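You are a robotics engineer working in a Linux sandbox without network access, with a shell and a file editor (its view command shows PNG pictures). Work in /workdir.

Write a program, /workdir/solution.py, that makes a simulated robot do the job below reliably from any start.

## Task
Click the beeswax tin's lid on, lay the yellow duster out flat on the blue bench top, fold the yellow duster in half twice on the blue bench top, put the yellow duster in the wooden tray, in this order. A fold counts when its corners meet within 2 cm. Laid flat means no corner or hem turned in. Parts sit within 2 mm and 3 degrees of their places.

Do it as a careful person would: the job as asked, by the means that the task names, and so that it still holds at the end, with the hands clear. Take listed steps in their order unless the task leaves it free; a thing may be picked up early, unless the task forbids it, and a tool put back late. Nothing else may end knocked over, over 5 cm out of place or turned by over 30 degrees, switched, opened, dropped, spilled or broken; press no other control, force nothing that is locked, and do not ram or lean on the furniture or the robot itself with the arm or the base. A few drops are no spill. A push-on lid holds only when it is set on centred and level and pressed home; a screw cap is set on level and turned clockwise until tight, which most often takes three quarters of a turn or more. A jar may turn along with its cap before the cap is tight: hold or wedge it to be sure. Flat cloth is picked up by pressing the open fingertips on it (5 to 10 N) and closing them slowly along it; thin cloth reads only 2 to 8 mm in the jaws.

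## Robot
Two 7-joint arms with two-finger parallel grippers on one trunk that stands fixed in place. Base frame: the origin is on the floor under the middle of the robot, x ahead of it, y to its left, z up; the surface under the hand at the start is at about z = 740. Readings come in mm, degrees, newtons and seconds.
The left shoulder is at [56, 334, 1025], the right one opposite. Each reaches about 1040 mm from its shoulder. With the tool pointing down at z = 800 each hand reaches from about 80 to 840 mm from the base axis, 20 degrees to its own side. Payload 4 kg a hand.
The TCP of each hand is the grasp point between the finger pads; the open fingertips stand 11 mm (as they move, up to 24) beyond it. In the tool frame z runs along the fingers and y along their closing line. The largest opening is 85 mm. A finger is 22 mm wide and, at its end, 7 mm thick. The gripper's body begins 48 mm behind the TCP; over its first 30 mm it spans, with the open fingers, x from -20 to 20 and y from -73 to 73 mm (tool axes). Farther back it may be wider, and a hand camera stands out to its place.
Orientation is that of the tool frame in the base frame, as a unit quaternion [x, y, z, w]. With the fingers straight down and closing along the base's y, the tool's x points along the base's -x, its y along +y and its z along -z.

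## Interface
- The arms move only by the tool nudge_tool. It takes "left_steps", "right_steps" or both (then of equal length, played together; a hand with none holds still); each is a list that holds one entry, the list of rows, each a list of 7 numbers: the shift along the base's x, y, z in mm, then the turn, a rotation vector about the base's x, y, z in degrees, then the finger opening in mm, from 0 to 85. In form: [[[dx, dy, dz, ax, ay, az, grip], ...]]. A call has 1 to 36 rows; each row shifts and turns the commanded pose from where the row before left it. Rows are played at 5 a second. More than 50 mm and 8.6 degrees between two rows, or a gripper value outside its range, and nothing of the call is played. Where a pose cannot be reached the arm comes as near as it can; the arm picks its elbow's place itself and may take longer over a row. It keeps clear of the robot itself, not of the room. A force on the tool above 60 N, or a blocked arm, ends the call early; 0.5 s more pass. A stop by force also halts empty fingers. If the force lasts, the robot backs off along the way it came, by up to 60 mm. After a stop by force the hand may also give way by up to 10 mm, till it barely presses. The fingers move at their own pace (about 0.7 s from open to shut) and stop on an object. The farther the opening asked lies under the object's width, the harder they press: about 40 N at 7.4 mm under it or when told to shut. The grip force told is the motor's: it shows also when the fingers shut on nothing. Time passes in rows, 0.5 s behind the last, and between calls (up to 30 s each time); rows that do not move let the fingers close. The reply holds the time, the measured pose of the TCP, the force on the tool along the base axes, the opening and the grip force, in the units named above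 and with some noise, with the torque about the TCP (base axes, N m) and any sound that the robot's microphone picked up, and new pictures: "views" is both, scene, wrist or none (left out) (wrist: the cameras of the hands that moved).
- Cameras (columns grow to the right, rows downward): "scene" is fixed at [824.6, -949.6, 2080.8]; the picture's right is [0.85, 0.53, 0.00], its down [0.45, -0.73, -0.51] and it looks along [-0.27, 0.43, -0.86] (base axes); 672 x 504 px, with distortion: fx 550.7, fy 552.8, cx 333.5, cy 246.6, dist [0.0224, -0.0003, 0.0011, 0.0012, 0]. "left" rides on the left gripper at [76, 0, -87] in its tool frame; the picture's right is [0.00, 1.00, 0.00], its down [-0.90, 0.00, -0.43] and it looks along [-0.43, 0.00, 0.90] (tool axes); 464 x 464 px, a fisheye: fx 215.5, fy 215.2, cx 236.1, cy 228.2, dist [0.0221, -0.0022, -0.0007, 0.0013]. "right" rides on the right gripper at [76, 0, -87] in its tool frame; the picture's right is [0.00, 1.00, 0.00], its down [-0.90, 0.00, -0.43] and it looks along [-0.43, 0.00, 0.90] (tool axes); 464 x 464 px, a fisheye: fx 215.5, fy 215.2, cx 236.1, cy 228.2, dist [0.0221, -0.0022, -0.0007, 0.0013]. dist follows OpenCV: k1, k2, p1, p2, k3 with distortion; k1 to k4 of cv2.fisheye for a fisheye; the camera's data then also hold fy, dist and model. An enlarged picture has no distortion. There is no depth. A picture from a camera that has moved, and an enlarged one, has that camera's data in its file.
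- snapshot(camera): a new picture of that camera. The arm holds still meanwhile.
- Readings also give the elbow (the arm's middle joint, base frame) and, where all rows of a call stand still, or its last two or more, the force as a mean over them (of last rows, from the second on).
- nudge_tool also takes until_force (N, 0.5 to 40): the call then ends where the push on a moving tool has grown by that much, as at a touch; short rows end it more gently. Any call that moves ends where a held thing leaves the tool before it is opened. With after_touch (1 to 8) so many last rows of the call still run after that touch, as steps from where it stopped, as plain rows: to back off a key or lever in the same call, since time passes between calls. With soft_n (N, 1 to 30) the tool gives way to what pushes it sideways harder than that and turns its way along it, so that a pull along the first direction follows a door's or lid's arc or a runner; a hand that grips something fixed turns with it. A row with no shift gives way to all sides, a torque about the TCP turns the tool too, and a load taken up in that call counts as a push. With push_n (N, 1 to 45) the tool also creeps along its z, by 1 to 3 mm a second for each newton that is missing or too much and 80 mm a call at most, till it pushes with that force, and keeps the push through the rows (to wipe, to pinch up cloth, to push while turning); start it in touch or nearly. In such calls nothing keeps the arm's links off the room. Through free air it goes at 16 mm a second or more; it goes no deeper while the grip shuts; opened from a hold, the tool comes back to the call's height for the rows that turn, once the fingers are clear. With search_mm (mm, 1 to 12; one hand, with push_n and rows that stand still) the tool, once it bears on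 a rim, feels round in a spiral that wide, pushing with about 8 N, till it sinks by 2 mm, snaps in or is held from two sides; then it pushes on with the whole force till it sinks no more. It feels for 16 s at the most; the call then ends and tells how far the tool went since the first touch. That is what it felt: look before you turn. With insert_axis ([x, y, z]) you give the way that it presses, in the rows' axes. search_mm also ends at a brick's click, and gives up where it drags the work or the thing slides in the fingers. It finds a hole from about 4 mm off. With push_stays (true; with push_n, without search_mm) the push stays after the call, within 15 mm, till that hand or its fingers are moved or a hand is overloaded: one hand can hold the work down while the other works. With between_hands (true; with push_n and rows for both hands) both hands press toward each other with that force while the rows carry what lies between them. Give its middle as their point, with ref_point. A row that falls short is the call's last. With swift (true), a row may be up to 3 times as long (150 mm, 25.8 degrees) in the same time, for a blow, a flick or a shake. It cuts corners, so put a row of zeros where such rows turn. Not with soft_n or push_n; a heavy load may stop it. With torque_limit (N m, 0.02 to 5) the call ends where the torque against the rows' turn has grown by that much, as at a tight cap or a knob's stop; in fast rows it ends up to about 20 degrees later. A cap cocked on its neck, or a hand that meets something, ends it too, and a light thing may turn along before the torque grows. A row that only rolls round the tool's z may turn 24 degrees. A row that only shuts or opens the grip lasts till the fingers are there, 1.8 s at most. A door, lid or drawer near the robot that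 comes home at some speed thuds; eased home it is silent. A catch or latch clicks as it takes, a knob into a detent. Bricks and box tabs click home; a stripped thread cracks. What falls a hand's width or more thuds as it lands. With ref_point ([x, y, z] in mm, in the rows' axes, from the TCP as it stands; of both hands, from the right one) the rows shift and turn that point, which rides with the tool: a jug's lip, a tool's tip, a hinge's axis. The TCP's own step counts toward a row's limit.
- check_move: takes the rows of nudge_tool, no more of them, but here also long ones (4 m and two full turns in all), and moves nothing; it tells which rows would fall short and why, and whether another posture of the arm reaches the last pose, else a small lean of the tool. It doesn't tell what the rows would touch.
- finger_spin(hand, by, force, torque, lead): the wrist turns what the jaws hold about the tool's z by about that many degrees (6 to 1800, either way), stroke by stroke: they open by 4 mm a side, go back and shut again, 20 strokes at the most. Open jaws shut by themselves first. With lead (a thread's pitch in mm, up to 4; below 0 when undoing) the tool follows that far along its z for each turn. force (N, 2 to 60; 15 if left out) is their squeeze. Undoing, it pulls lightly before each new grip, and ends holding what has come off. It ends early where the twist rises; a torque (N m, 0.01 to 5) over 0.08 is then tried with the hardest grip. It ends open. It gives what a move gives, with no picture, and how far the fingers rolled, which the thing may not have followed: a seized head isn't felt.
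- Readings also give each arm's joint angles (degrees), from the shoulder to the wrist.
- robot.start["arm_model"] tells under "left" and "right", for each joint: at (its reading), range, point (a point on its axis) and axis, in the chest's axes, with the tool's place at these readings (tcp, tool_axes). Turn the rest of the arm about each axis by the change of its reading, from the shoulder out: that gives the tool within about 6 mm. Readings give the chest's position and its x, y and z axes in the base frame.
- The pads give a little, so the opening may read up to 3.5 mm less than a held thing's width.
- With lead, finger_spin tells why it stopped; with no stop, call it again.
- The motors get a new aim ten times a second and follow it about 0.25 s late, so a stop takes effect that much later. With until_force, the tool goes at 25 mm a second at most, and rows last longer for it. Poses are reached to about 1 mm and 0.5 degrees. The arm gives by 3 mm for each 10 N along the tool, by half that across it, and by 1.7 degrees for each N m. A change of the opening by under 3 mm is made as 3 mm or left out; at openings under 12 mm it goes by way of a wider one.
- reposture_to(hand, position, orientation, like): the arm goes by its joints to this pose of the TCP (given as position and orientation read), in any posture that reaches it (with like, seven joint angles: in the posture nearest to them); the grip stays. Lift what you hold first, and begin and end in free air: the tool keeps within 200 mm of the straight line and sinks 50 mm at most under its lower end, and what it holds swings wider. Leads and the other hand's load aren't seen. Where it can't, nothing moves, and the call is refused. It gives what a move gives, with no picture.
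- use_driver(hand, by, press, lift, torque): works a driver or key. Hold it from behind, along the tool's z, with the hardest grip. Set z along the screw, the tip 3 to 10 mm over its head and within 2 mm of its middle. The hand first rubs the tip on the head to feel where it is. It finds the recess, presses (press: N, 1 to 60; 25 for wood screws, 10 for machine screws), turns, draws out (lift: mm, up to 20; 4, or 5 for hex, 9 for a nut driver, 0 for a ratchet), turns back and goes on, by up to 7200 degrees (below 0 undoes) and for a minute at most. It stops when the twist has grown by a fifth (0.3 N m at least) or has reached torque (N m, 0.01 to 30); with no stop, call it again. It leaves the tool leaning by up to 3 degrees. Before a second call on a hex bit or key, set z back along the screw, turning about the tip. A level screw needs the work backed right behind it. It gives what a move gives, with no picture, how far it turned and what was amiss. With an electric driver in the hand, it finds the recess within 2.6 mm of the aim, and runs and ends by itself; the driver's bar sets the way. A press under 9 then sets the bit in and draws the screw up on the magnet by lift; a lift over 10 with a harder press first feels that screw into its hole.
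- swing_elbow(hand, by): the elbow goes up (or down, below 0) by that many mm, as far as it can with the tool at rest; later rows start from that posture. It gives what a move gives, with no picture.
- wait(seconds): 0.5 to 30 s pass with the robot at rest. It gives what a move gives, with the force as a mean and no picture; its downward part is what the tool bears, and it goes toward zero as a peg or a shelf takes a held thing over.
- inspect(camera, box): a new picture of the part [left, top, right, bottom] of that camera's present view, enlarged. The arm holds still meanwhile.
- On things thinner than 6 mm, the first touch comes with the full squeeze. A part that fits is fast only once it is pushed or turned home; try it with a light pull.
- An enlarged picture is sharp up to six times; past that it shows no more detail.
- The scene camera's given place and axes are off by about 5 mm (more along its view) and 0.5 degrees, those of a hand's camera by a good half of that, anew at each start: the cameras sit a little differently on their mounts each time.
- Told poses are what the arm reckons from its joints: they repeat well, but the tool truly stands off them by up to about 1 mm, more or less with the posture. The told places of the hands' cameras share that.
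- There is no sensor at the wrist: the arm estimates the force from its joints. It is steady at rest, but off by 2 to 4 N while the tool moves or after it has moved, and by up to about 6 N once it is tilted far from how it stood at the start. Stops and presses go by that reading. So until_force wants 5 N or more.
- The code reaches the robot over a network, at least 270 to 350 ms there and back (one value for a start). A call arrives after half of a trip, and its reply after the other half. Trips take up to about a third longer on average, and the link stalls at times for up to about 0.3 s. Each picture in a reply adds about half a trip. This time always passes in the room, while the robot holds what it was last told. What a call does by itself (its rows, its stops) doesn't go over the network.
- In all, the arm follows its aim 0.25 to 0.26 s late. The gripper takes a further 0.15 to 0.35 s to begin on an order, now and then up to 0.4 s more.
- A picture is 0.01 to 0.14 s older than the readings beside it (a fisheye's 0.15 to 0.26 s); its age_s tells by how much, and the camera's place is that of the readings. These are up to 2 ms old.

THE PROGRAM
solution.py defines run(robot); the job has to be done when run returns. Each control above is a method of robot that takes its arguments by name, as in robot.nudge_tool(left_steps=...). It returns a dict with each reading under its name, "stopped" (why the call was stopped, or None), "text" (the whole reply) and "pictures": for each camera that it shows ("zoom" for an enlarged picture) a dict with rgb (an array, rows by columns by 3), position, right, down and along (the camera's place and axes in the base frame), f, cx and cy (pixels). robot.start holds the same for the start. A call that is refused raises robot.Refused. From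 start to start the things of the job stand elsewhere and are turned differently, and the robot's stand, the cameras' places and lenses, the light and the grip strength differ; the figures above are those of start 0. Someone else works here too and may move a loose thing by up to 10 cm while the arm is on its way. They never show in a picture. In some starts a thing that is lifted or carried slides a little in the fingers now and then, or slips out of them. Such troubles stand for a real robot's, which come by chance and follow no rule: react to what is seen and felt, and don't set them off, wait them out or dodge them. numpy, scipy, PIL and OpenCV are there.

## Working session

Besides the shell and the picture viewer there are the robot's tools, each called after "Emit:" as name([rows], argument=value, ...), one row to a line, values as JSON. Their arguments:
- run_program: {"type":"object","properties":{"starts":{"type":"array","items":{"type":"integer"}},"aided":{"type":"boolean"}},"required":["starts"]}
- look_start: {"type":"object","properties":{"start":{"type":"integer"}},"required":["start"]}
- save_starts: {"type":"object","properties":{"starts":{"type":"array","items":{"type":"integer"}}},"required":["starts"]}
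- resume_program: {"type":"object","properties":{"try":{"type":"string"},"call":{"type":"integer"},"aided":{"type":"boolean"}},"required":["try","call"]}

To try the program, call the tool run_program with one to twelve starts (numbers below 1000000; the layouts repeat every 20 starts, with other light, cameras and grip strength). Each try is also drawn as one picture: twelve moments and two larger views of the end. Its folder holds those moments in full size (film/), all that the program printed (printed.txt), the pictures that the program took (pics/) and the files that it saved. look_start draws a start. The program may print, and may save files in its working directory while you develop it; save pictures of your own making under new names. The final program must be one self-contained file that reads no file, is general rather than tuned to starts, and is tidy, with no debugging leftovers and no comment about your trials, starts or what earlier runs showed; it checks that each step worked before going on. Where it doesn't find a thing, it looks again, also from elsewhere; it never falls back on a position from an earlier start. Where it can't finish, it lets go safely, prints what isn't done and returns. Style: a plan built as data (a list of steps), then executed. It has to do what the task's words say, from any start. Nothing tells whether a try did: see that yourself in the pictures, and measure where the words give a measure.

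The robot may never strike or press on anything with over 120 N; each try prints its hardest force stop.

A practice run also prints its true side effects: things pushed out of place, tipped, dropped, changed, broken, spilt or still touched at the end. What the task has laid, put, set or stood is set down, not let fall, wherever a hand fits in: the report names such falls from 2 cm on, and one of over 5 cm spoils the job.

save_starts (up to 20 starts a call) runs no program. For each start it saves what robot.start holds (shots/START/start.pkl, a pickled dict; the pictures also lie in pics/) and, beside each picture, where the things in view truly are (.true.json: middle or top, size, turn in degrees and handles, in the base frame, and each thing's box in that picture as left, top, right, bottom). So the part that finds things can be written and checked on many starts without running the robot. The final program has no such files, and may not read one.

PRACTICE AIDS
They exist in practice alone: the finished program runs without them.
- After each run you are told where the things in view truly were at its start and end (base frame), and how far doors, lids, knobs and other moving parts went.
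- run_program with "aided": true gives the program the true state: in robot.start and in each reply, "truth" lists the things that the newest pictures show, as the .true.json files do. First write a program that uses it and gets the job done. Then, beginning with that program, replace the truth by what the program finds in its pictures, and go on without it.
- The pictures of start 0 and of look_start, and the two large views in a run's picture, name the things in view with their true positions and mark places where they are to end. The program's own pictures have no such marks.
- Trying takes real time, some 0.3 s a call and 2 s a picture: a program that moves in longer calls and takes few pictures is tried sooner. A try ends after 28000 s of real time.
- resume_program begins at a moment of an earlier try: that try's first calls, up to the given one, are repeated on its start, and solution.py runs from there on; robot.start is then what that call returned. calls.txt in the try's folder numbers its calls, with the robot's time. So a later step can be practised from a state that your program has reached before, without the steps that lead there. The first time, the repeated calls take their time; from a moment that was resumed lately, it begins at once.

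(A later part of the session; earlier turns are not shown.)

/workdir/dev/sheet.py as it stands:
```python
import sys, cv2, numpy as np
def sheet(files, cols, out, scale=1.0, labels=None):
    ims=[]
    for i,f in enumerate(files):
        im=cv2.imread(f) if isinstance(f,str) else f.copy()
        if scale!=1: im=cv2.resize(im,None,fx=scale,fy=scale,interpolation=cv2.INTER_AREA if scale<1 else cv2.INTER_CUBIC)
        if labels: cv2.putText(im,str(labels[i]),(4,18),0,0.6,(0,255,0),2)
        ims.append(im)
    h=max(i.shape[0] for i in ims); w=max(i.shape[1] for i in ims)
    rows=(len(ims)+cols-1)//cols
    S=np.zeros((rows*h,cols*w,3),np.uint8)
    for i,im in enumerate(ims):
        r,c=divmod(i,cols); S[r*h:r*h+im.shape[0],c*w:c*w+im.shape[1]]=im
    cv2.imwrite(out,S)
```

```bash
cd /workdir/dev; sed -n '421,$p' job.py; cat dbg.py
```

```text
        self.fold(duster, first_folds, thickest=8.0)

    def fold_again(self, duster):
        self.fold(duster, second_folds, thickest=18.0, firm=True)

    def put_away(self, duster):
        carry = self.first_possible(tray_carries(duster, self.find_tray()))
        self.pinch(carry, duster, firm=True)
        self.set_down(carry)


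# ---------------------------------------------------------------- the plan

Step = namedtuple("Step", "goal look done ready act tries")


def make_plan(station):
    """Each step looks; if it is done the next follows, if it cannot begin the one before is taken up again."""
    tin, laundry = Tin(station), Laundry(station)

    def always(_):
        return True

    return [
        Step("find the bench", lambda: station.bench, bool, always, station.survey, 3),
        Step("click the tin's lid on", tin.look, lambda _: tin.shut, always, tin.close, 8),
        Step("lay the duster out flat", laundry.look, laundry.is_flat, always, laundry.spread, 64),
        Step("fold the duster in half", laundry.look, Duster.folded_once, laundry.is_flat, laundry.fold_once, 12),
        Step("fold the duster in half again", laundry.look, laundry.is_folded, Duster.folded_once, laundry.fold_again, 12),
        Step("put the duster in the tray", laundry.look, laundry.is_put_away, laundry.is_folded, laundry.put_away, 10),
        Step("have the fold's corners meet", laundry.look, lambda duster: duster.corner_spread() < SPREAD_IN_TRAY, always, None, 0),
    ]


def run(robot):
    station = Station(robot)
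    plan = make_plan(station)
    tries = [0] * len(plan)
    index = 0
    while index < len(plan):
        step = plan[index]
        try:
            sight = step.look()
            if step.done(sight):
                index += 1
            elif not step.ready(sight):
                index -= 1
            elif tries[index] >= step.tries:
                break
            else:
                step.act(sight)
                tries[index] += 1
        except (Setback, robot.Refused) as trouble:
            print(f"{step.goal}: {trouble}")
            tries[index] += 1
            with contextlib.suppress(Setback, robot.Refused):
                station.make_safe()
            if tries[index] > step.tries:
                break
        except Lost as trouble:
            print(f"{step.goal}: {trouble}")
            break
    with contextlib.suppress(Setback, robot.Refused):
        station.move({hand: [parked(hand)] for hand in HANDS})
    print("Not done: " + "; ".join(step.goal for step in plan[index:]) if plan[index:] else "Done.")


# ======== development only
import os, pickle, time, inspect as _insp, traceback
np.set_printoptions(precision=1, suppress=True, linewidth=200)
LOG=open('log.txt','w'); TRUTH={}; COUNT=[0,0]; LAST={}
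def log(*a): print(*a,file=LOG,flush=True)
def cloth():
    t=TRUTH.get('yellow duster')
    if t and 'own_corners' in t:
        c=np.array(t['own_corners']); d=[int(round(norm(c[i]-c[j]))) for i,j in ((0,1),(1,2),(2,3),(3,0),(0,2),(1,3))]
        log('   cloth',c.astype(int).tolist(),'top',t['top_z'],'open',t['lies_open'],'DIST',d)
_call=Arms.call
def _logged(self,control,**kw):
    for t in self.state.get('truth') or []: TRUTH.setdefault(t['name'],t)
    who=next((f.function for f in _insp.stack(0)[1:] if f.function not in ('call','play','move','stay','can_move','lower','lift','<lambda>','<listcomp>','<dictcomp>')),'')
    COUNT[1]+=1
    rep=_call(self,control,**kw); L=self.state
    for t in rep.get('truth') or []: TRUTH[t['name']]=t
    if control=='check_move': log('   check:',' | '.join(l[:200] for l in rep['text'].split('\n') if not l.startswith(('left_','right_','chest','time'))))
    elif control in ('snapshot','inspect'): LAST[control]=next(iter(rep['pictures'].values()))
    else:
        log(f"[{who}] t={L['time']} #{COUNT[1]} real={time.time()%10000:.0f}",*[f"{h[0]}:{L[h+'_position']} F{L[h+'_force']} T{L[h+'_ft_torque']} g{L[h+'_finger_gap']}/{L[h+'_grip_force']}" for h in HANDS],*[np.round(L[h+'_joint angles']).astype(int) for h in HANDS])
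        for l in rep.get('text','').split('\n'):
            if not l.startswith(('left_','right_','chest','time')) and l.strip() and 'allow a turn' not in l: log('     >',l[:260])
    return rep
Arms.call=_logged
def frame(im,size=560):
    k=min(1,size/max(im.shape[:2])); im=cv2.resize(im,None,fx=k,fy=k); o=np.zeros((size,size,3),np.uint8); o[:im.shape[0],:im.shape[1]]=im; return o
def hook(cls,name,after=None,before=None):
    f=getattr(cls,name)
    def g(self,*a,**k):
        if before:
            try: before(self,*a,**k)
            except Exception: log(traceback.format_exc())
        r=f(self,*a,**k)
        if after:
            try: after(self,r,*a,**k)
            except Exception: log(traceback.format_exc())
        return r
    setattr(cls,name,g)
_tv=TopView.__init__
def _tvi(self,pictures,*a,**k): _tv(self,pictures,*a,**k); self._src=(pictures,a,k)
TopView.__init__=_tvi
def _look(self,D):
    if D is LAST.get('D'): return
    LAST['D']=D; c=D.corners(); COUNT[0]+=1; LAST['n']=f'x{COUNT[0]:03d}_look'
    log('   SEEN %s #%d area %.2f hemmed %.2f flaps %s flat %d once %d twice %d'%(LAST['n'],COUNT[1],D.area/DUSTER**2,D.hemmed.mean(),[int(norm(a-b)) for a,b in D.flaps()],D.lies_open(),D.folded_once(),D.folded_twice()),norm(c-np.roll(c,1,0)),c.ravel()); cloth()
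    if D.area>0.8*DUSTER**2: log('   WORST',D.worst_corner(),self.last)
    if D.area<0.33*DUSTER**2: log('   SPREAD %.0f'%min(D.corner_spread(),999))
    b=self.station.bench
    pickle.dump((D.view._src,dict(front=b.front,ends=b.ends,tin=b.tin,bare=b.bare,distances=b.distances),dict(TRUTH)),open(LAST['n']+'.pkl','wb'))
    cv2.imwrite(LAST['n']+'.png',frame(draw(D))[...,::-1])
hook(Laundry,'look',_look)
def _carry(self,c,_):
    log('   CARRY',LAST.get('kind'),'turn %.0f width %.0f'%(c.turn,c.width or 0),*[f'{h} bite {b.point} az {azimuth(b.way):.0f} yaw {c.poses[h].yaw:.0f} lean {c.poses[h].lean} -> {c.route[-1][h].tip} yaw {c.route[-1][h].yaw:.0f};' for h,b in c.bites.items()])
    cv2.imwrite(LAST['n']+'.png',frame(draw(LAST['D'],[(b.span()[0],b.span()[-1]) for b in c.bites.values()]))[...,::-1])
    LAST['carry']=c
hook(Laundry,'first_possible',_carry)
SPY=[False,0]
def spy(L,tag):
    if not SPY[0]: return
    st=L.station; c=LAST['carry']; m=np.mean([st.pose(h).tip for h in c.bites],axis=0); m[2]=(m[2]+BENCH)/2
    u=project(st.robot.start['pictures']['scene'] if 'scene' in st.robot.start['pictures'] else SCENE[0],m); w=75 if max(norm(o) for o in c.offsets.values())>100 else 55
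    box=[int(v) for v in np.clip([u[0]-w,u[1]-w*.75,u[0]+w,u[1]+w*.75],0,[671,503,671,503])]
    im=st.call('inspect',camera='scene',box=box)['pictures']['zoom']['rgb']; SPY[1]+=1
    cv2.imwrite(f"{LAST['n'][:4]}_s{SPY[1]:02d}_{tag}.jpg",im[...,::-1]); log('   SPY',tag); cloth()
SCENE=[]
def wrist(L):
    if LAST.get('kind')=='fold_again':
        st=L.station; pickle.dump(({h:st.snapshot(h) for h in HANDS},{h:tuple(st.pose(h)) for h in HANDS},dict(TRUTH)),open(LAST['n'][:4]+'_wrist.pk','wb'))
hook(Laundry,'pinch',lambda s,r,*a,**k: (spy(s,'pinch'),wrist(s)))
hook(Laundry,'follow',lambda s,r,*a: spy(s,'landed'))
for name in ('fold_once','fold_again','put_away','spread','slide_in','smooth'):
    hook(Laundry,name,None,lambda s,*a,name=name: (SPY.__setitem__(0,name in SPIED),LAST.__setitem__('kind',name)))
SPIED=['fold_again','put_away']
hook(Laundry,'smooth',None,lambda s,D: log('   CARRY smooth turn 0 width 0'))
hook(Laundry,'stretch',lambda s,r,c: log('   STRETCH taut',r,'width %.0f'%c.width))
hook(Laundry,'set_down',None,lambda s,c,*a: log('   LAY','forward' if c.ahead[0]<-.99 and len(c.bites)==2 else 'other'))
hook(Station,'reposture',lambda s,r,h,p: log('   REPOSTURE',h))
hook(Laundry,'has_moved',lambda s,r,*a: log('   MOVED?',r))
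hook(Laundry,'find_tray',lambda s,r: log('   TRAY',r,TRUTH.get('duster tray')))
hook(Laundry,'is_put_away',lambda s,r,D: log('   IN TRAY',r))
def tt(n): return (TRUTH.get(n) or {}).get('centre'),(TRUTH.get(n) or {}).get('tilt')
hook(Tin,'look',lambda s,r: log('   TINLOOK',r,'true',tt('beeswax tin'),tt('beeswax lid')))
hook(Tin,'sight',lambda s,r,p,h,l: log('   SIGHT lettered',l,r[0],'true',tt('beeswax lid' if l else 'beeswax tin')))
hook(Tin,'seat',lambda s,r,p: log('   SEAT',r))
hook(Tin,'press_home',lambda s,r,p: log('   TOP',r))
hook(Station,'calibrate',lambda s,r,h,*a: log('   CALIB',h,s.camera_error.get(h)))
hook(Station,'survey',lambda s,r,_: log('   BENCH',s.bench.front,s.bench.ends,s.gains,TRUTH.get('blue bench top')))
hook(Station,'make_safe',None,lambda s: log('   SETBACK',traceback.format_exc().strip().split('\n')[-1]))
class Cap(Exception): pass
CAP=[1e9]
_run=run
def _capped(self):
    if self.station.state['time']>CAP[0]: raise Cap()
def caphook(name):
    f=getattr(Laundry,name)
    def g(self,*a,**k): _capped(self); return f(self,*a,**k)
    setattr(Laundry,name,g)
caphook('spread')
hook(Laundry,'put_away',lambda s,r,D: spy(s,'end'))
def run(robot):
    try: _run(robot)
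    except Cap: print('CAP')
    except Exception: print(traceback.format_exc()); log(traceback.format_exc())
```

```bash
cd /workdir/dev; ls; ls ../runs
```

```text
big.py
brief.py
colors.py
core.py
d.png
dbg.py
draw.py
e1.py
e2.py
e3.py
e4.py
e5.py
ed.py
f.sh
heaps.py
job.py
kin.py
lb.sh
ld.py
lg.sh
lg2.sh
log.txt
looks.py
m2.py
mk.sh
mock.py
multi.py
old
old2
old3
old4
old5
old6
old7
old8
old9
pic.py
plan.py
res.py
s.png
s1.png
s2.png
scene0.png
scene12.png
scene18.png
scene6.png
see.py
sh.py
sheet.py
show.py
sj.py
sm.py
st.py
t1.py
t10.py
t11.py
t12.py
t13.py
t14.py
t15.py
t16.py
t17.py
t18.py
t19.py
t2.py
t20.py
t21.py
t22.py
t23.py
t24.py
t25.py
t26.py
t27.py
t28.py
t29.py
t3.py
t30.py
t31.py
t32.py
t33.py
t4.py
t5.py
t6.py
t7.py
t8.py
t9.py
tv.py
v025
xp.py
xp2.py
xp3.py
002_start0
003_start0
004_start1
004_start2
004_start3
004_start4
005_start0
005_start1
005_start2
005_start3
005_start4
005_start5
005_start6
005_start7
006_start0
006_start1
006_start2
006_start3
006_start4
006_start5
006_start6
006_start7
007_start7
008_start2
008_start4
008_start7
009_start7
010_start7
011_start7
012_start0
012_start1
012_start2
012_start3
012_start4
012_start5
012_start6
012_start7
013_start7
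014_start7
015_start7
016_start7
017_start7
018_start7
019_start7
020_start7
021_start7
022_start7
023_start7
024_start7
025_start0
025_start1
025_start2
025_start3
025_start4
025_start5
025_start6
025_start7
026_start7
027_start7
028_start7
029_start7
030_start7
031_start7
032_start7
033_start7
034_start7
035_start7
036_start7
037_start7
038_start7
039_start7
040_start7
041_start7
042_start0
042_start1
042_start10
042_start11
042_start13
042_start14
042_start18
042_start19
042_start2
042_start3
042_start4
042_start8
043_start0
043_start1
043_start12
043_start13
043_start16
043_start17
043_start19
043_start2
043_start3
043_start5
043_start6
043_start9
044_start23
044_start24
044_start25
044_start26
044_start27
044_start28
044_start30
044_start31
044_start33
044_start34
044_start35
044_start38
045_start40
045_start41
045_start42
045_start43
045_start44
045_start45
045_start46
045_start47
045_start48
045_start49
045_start50
045_start51
046_start52
046_start53
046_start54
046_start55
046_start56
046_start57
046_start58
046_start59
046_start60
046_start61
046_start62
046_start63
047_start64
047_start65
047_start66
047_start67
047_start68
047_start69
047_start70
047_start71
047_start72
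047_start73
047_start74
047_start75
```

```bash
cd /workdir/dev; cat t20.py; cat t14.py; cat sm.py; cat ld.py; cat mk.sh; python3 t20.py 047
```

```text
import re,glob,ast,numpy as np,sys
np.set_printoptions(precision=0,suppress=True,linewidth=200)
def cl(l): return np.array(ast.literal_eval(l.split('cloth ')[1].split(' top')[0]),float)
def mx(c): return np.linalg.norm(c[:,None]-c[None],axis=-1).max()
for run in sys.argv[1:]:
  for d in sorted(glob.glob(f'/workdir/runs/{run}_start*')):
    L=open(d+'/log.txt').read().split('\n'); cur=None; order=None
    for i,l in enumerate(L):
        if 'cloth [[' in l and 'SEEN' in L[i-1]: cur=cl(l); n=L[i-1].split()[1][1:4]
        if 'CARRY' not in l and 'STROKE' not in l: continue
        kind=l.split()[1]; j=next((k for k in range(i,len(L)) if 'SEEN' in L[k]),None)
        if j is None: continue
        res3=cl(L[j+1]); res=res3[:,:2]; sp=L[j+2].split()[-1] if 'SPREAD' in L[j+2] else ''
        if 'STROKE' in l and order:
            tr=np.array(re.search(r'trail \[(.*?)\]',l)[1].split(),float); sd=np.array(re.search(r'side \[(.*?)\]',l.split('trail')[1])[1].split(),float)
            ch=(res-cur[:,:2])[order]
            print(d[-11:],n,'        stroke',*l.split()[1:4],'moved len',ch@tr,'side',ch@sd,'z',res3[order,2],'=> %.0f'%mx(res3),'seen',sp); continue
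        if kind not in('fold_once','fold_again','put_away'): continue
        turn=float(l.split()[3]); a=np.radians(turn); Rm=np.array([[np.cos(a),-np.sin(a)],[np.sin(a),np.cos(a)]])
        t=(cur[:,:2]-cur[:,:2].mean(0))@Rm.T; D=np.linalg.norm(res[:,None]-res[None],axis=-1)
        if kind=='fold_once':
            outer=t[:,0]<0; print(d[-11:],n,'fold 1: top-bottom x %.0f'%(res[outer,0].mean()-res[~outer,0].mean()),'=> %.0f'%np.sort(D,axis=1)[:,1].max())
        elif kind=='fold_again':
            up=t[:,0]<0; side=(1 if turn<0 else -1)
            try: order=[int(np.flatnonzero((up==u)&(outer==o))[0]) for u,o in((1,1),(1,0),(0,0),(0,1))]
            except IndexError: continue
            e=(res-res.mean(0))[order]*[-1,side]
            print(d[-11:],n,'  fold 2 length',e[:,0],'out',e[:,1],'z',res3[order,2],'=> %.0f'%mx(res3),'seen',sp)
        elif order:
            e=(res-res.mean(0))[order]; b=t[order]
            print(d[-11:],n,'     tray turn %.0f'%turn,'length',e[:,1],'out',e[:,0],'change',(e-b)[:,1],'side change',(e-b)[:,0],'z',res3[order,2],'=> %.0f'%mx(res3),'seen',sp)
from ld import *
import os
np.set_printoptions(precision=0)
R=[];ims=[];L=[]
for f in sorted(glob.glob('/workdir/runs/04[2-9]_start*/x*look.pkl')):
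    _,_,T=pickle.load(open(f,'rb')); t=T['yellow duster']; c=np.array(t['own_corners']); d=max(norm(a-b) for a in c for b in c)
    if d<66:
        D,B,T=ld(f); R.append((d,f,D))
for d,f,D in sorted(R,key=lambda r:r[0]):
    s=D.corner_spread(); print(f.split('/')[-2][:3],lab(f),'true %.0f'%d,'tray' if D.centre[1]<-280 else 'bench',np.round(s).tolist() if np.ndim(s) else s,'twice',D.folded_twice(),'area %.2f'%(D.area/DUSTER**2))
    ims.append(draw(D)); L.append(lab(f)+' %.0f'%d)
grid(ims,8,(235,235),L)
import sys,re,glob
def summ(r):
    out=[]; t=0; cur=None; last=None; gaps=''
    for l in open(f'/workdir/runs/{r}/log.txt'):
        m=re.search(r' t=([\d.]+)',l)
        if m: t=float(m.group(1))
        if 'SEEN' in l:
            m=re.search(r'x(\d+)_look #(\d+) area (\S+) hemmed (\S+) flaps (\[.*?\]) flat (\d) once (\d) twice (\d) \[(.*?)\]',l)
            cur=f"{int(m[1]):2d} #{m[2]} t{t:.0f} A{m[3]} h{m[4]} {m[6]}{m[7]}{m[8]} fl{m[5].replace(' ','')} s{','.join('%.0f'%float(v) for v in m[9].split())}"; out.append(cur); want=True
        elif 'cloth [[' in l and out:
            d=l.split('DIST')[1].strip().replace(' ',''); o=re.search(r'open (\S+)',l)[1]
            if want: out[-1]+=f' | o{o} {d}'; want=False
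        elif 'IN TRAY True' in l: out[-1]+=' IN TRAY'
        elif 'VARIANT' in l: out[-1]+=' '+l.split()[1].upper()
        elif 'CARRY' in l and out:
            n=l.count('bite'); w=re.search(r'width (\d+)',l)[1]; k=l.split()[1]
            out[-1]+=f" => {k if k!='spread' else 'pair'+w if n==2 else 'tip'} tn{re.search(r'turn (\S+)',l)[1]}"; hands=[h[0] for h in ('left','right') if h+' bite' in l]; gaps=''; mark=len(out[-1])
        elif 'STRETCH' in l: out[-1]+=(' taut' if 'True' in l else ' slack')+l.split()[-1]
        elif 'LAY forward' in l: out[-1]+=' FWD'
        elif 'REPOSTURE' in l and out: out[-1]+=' (rp)'
        elif l.startswith('[pinch]') and out:
            g=dict(zip('lr',re.findall(r' g(\S+)',l))); out[-1]=out[-1][:mark]+' g'+' '.join(f"{g[h].split('/')[0]}/{float(g[h].split('/')[1]):.0f}" for h in hands)
        elif 'SETBACK' in l:
            s=' !'+l.split('Setback:')[-1].strip()[:40]
            if not out: out.append('')
            if not out[-1].endswith(s): out[-1]+=s
        elif 'left the tool' in l and out: out[-1]+=' LEFT'
    print('=====',r); print('\n'.join(out))
for a in sys.argv[1:]:
    for d in sorted(glob.glob(f'/workdir/runs/{a}'),key=lambda d:int(d.split('start')[-1])): summ(d.split('/')[-1])
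import sys,glob,pickle,time; sys.path.insert(0,'/workdir')
from solution import *
np.set_printoptions(precision=0, suppress=True, linewidth=200)
def ld(f):
    (pics,a,k),b,T=pickle.load(open(f,'rb'))
    B=Bench.__new__(Bench); B.__dict__.update(b); B.view=TopView([pics[0]],Bench.LOW,Bench.HIGH,Bench.STEP)
    return Duster(TopView(pics,*a,**k),B),B,T
def files(*specs):
    f=[]
    for r in specs:
        r,*rg=r.split(':'); g=sorted(glob.glob(f'/workdir/runs/{r}/x*look.pkl'))
        f+=[g[int(i)-1] for i in rg[0].split(',')] if len(rg)==1 else g[int(rg[0])-1:int(rg[1])] if rg else g
    return f
def up(im): return np.ascontiguousarray(im.transpose(1,0,2)[::-1,::-1])
def grid(ims,cols,size,labels,out='/workdir/dev/s.png'):
    rows=(len(ims)+cols-1)//cols; o=np.zeros((rows*size[1],cols*size[0],3),np.uint8)
    for i,(im,l) in enumerate(zip(ims,labels)):
        k=min(size[0]/im.shape[1],size[1]/im.shape[0],1); im=cv2.resize(im,None,fx=k,fy=k,interpolation=cv2.INTER_AREA); cv2.putText(im,l,(2,14),0,0.5,(255,255,255),2)
        y,x=i//cols*size[1],i%cols*size[0]; o[y:y+im.shape[0],x:x+im.shape[1]]=im[:size[1],:size[0]]
    cv2.imwrite(out,o[...,::-1])
def lab(f): return f.split('/')[-2].split('start')[-1]+':'+f.split('/')[-1][1:4]
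#!/bin/bash
cd /workdir/dev; cat "$@" > ../solution.py
047_start66 009 fold 1: top-bottom x 2 => 35
047_start66 015 fold 1: top-bottom x 0 => 2
047_start66 016   fold 2 length [  7.  10.  -1. -16.] out [-4. -4.  4.  4.] z [744. 741. 741. 741.] => 28 seen 10
047_start66 017      tray turn -91 length [  2.   7.   1. -11.] out [-4. -2.  4.  2.] change [-5. -3.  2.  5.] side change [ 1.  2. -1. -2.] z [751. 746. 746. 746.] => 19 seen 11
047_start67 016 fold 1: top-bottom x -0 => 4
047_start67 017   fold 2 length [ 4.  6. -2. -8.] out [-20. -18.  16.  21.] z [749. 748. 744. 741.] => 43 seen 63
047_start68 006 fold 1: top-bottom x -34 => 69
047_start69 006 fold 1: top-bottom x -2 => 4
047_start69 007   fold 2 length [ 3. 10. -5. -8.] out [ 2. -3. -2.  4.] z [748. 741. 742. 741.] => 19 seen 16
047_start70 008 fold 1: top-bottom x 2 => 7
047_start70 009   fold 2 length [  4.  24.  24. -51.] out [ 10. -12.   6.  -6.] z [742. 743. 741. 741.] => 76 seen 36
047_start70 015 fold 1: top-bottom x -2 => 8
047_start70 016   fold 2 length [ 2.  8. -0. -8.] out [ 2.  0. -4.  2.] z [752. 742. 741. 741.] => 16 seen 10
047_start70 017      tray turn -88 length [-10.  10.   1.  -2.] out [ 2. -2. -2.  2.] change [-11.   3.   2.   7.] side change [ 0. -2.  2. -0.] z [756. 747. 747. 746.] => 22 seen 19
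047_start71 010 fold 1: top-bottom x 12 => 26
047_start71 018 fold 1: top-bottom x -2 => 3
047_start71 019   fold 2 length [-10.   5.   5.  -1.] out [ 2. -2. -2.  2.] z [746. 750. 748. 741.] => 16 seen 11
047_start71 020      tray turn -85 length [-8.  4.  4.  0.] out [-2. -2. -0.  4.] change [ 2. -2. -2.  1.] side change [-4.  1.  2.  1.] z [752. 753. 752. 746.] => 11 seen 12
047_start72 007 fold 1: top-bottom x -2 => 4
047_start72 008   fold 2 length [ 2.  4. -0. -6.] out [ 1.  1. -4.  2.] z [756. 744. 742. 741.] => 18 seen 2
047_start72 009      tray turn -92 length [-9.  5.  3.  1.] out [-0.  2. -2.  0.] change [-11.   1.   3.   8.] side change [-2.  1.  2. -1.] z [764. 748. 747. 746.] => 21 seen 21
047_start73 008 fold 1: top-bottom x 1 => 4
047_start73 009   fold 2 length [  0.  12.   4. -17.] out [ -1. -11.   4.   7.] z [744. 744. 741. 741.] => 34 seen 20
047_start73 015 fold 1: top-bottom x 8 => 17
047_start74 008 fold 1: top-bottom x 14 => 34
047_start74 016 fold 1: top-bottom x -3 => 8
047_start74 017   fold 2 length [-10.   6.   7.  -3.] out [ 6. -4. -2.  0.] z [749. 744. 742. 742.] => 20 seen 10
047_start74 018      tray turn -88 length [-20.  -2.   9.  12.] out [ 0.  0. -2.  1.] change [-10.  -8.   2.  15.] side change [-6.  4.  1.  1.] z [756. 751. 749. 748.] => 33 seen 69
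```

```bash
cd /workdir/runs; ls 047_start72/*.jpg 047_start70/*.jpg 047_start71/*.jpg 047_start66/*.jpg; cat ../dev/sj.py; cat ../dev/xp3.py
```

```text
047_start66/x016_s01_pinch.jpg
047_start66/x016_s02_landed.jpg
047_start66/x017_s03_pinch.jpg
047_start66/x017_s04_landed.jpg
047_start66/x017_s05_end.jpg
047_start70/x009_s01_pinch.jpg
047_start70/x009_s02_landed.jpg
047_start70/x016_s03_pinch.jpg
047_start70/x016_s04_landed.jpg
047_start70/x017_s05_pinch.jpg
047_start70/x017_s06_landed.jpg
047_start70/x017_s07_end.jpg
047_start71/x019_s01_pinch.jpg
047_start71/x019_s02_landed.jpg
047_start71/x020_s03_pinch.jpg
047_start71/x020_s04_landed.jpg
047_start71/x020_s05_end.jpg
047_start72/x008_s01_pinch.jpg
047_start72/x008_s02_landed.jpg
047_start72/x009_s03_pinch.jpg
047_start72/x009_s04_landed.jpg
047_start72/x009_s05_end.jpg
import glob,sys
from sheet import sheet
f=[g for r in sys.argv[3:] for g in sorted(glob.glob(f'/workdir/runs/{r}'))]
sheet(f,int(sys.argv[1]),'/workdir/dev/s.png',float(sys.argv[2]),[a.split('/')[-2].split('start')[-1]+':'+a.split('/')[-1][1:-4] for a in f]); print(len(f))
def run(robot):
    st=Station(robot)
    st.opening.update(left=78.,right=78.)
    def poses(s,a,b,z): return {'left':Pose(np.array([590.-s,0,z]),0.,np.array([a,0.])),'right':Pose(np.array([590.,0,z]),0.,np.array([-b,0.]))}
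    for a,b,s0 in ((36,0,140),(30,0,155),(24,14,140)):
        st.move({h:[p] for h,p in poses(s0+10,a,b,840).items()},300,16)
        r=st.robot.check_move(**st.steps(st.rows({h:[p] for h,p in poses(20,a,b,840).items()},2000.,60.,60.)))
        log('CHECK',' | '.join(l[:200] for l in r['text'].split('\n') if not l.startswith(('left_','right_','chest','time'))))
        st.lower({'left':poses(50,a,b,840)['left']},6.0)
        log('a',a,'b',b,'s',st.pose('right').tip-st.pose('left').tip)
        p=st.call('inspect',camera='scene',box=[320,130,460,235])['pictures']['zoom']['rgb']
        cv2.imwrite(f'x001_s{a}.jpg',p[...,::-1])
        st.move({h:[p] for h,p in poses(s0+30,a,b,840).items()},300,16)
```

```bash
cd /workdir/dev; python3 sj.py 3 0.62 '047_start70/x017_s*.jpg' '047_start71/x020_s*.jpg' '047_start72/x009_s*.jpg' '047_start74/x018_s*.jpg'; python3 -c "
from PIL import Image; print(Image.open('s.png').size)"
```

```text
12
(1251, 1256)
```

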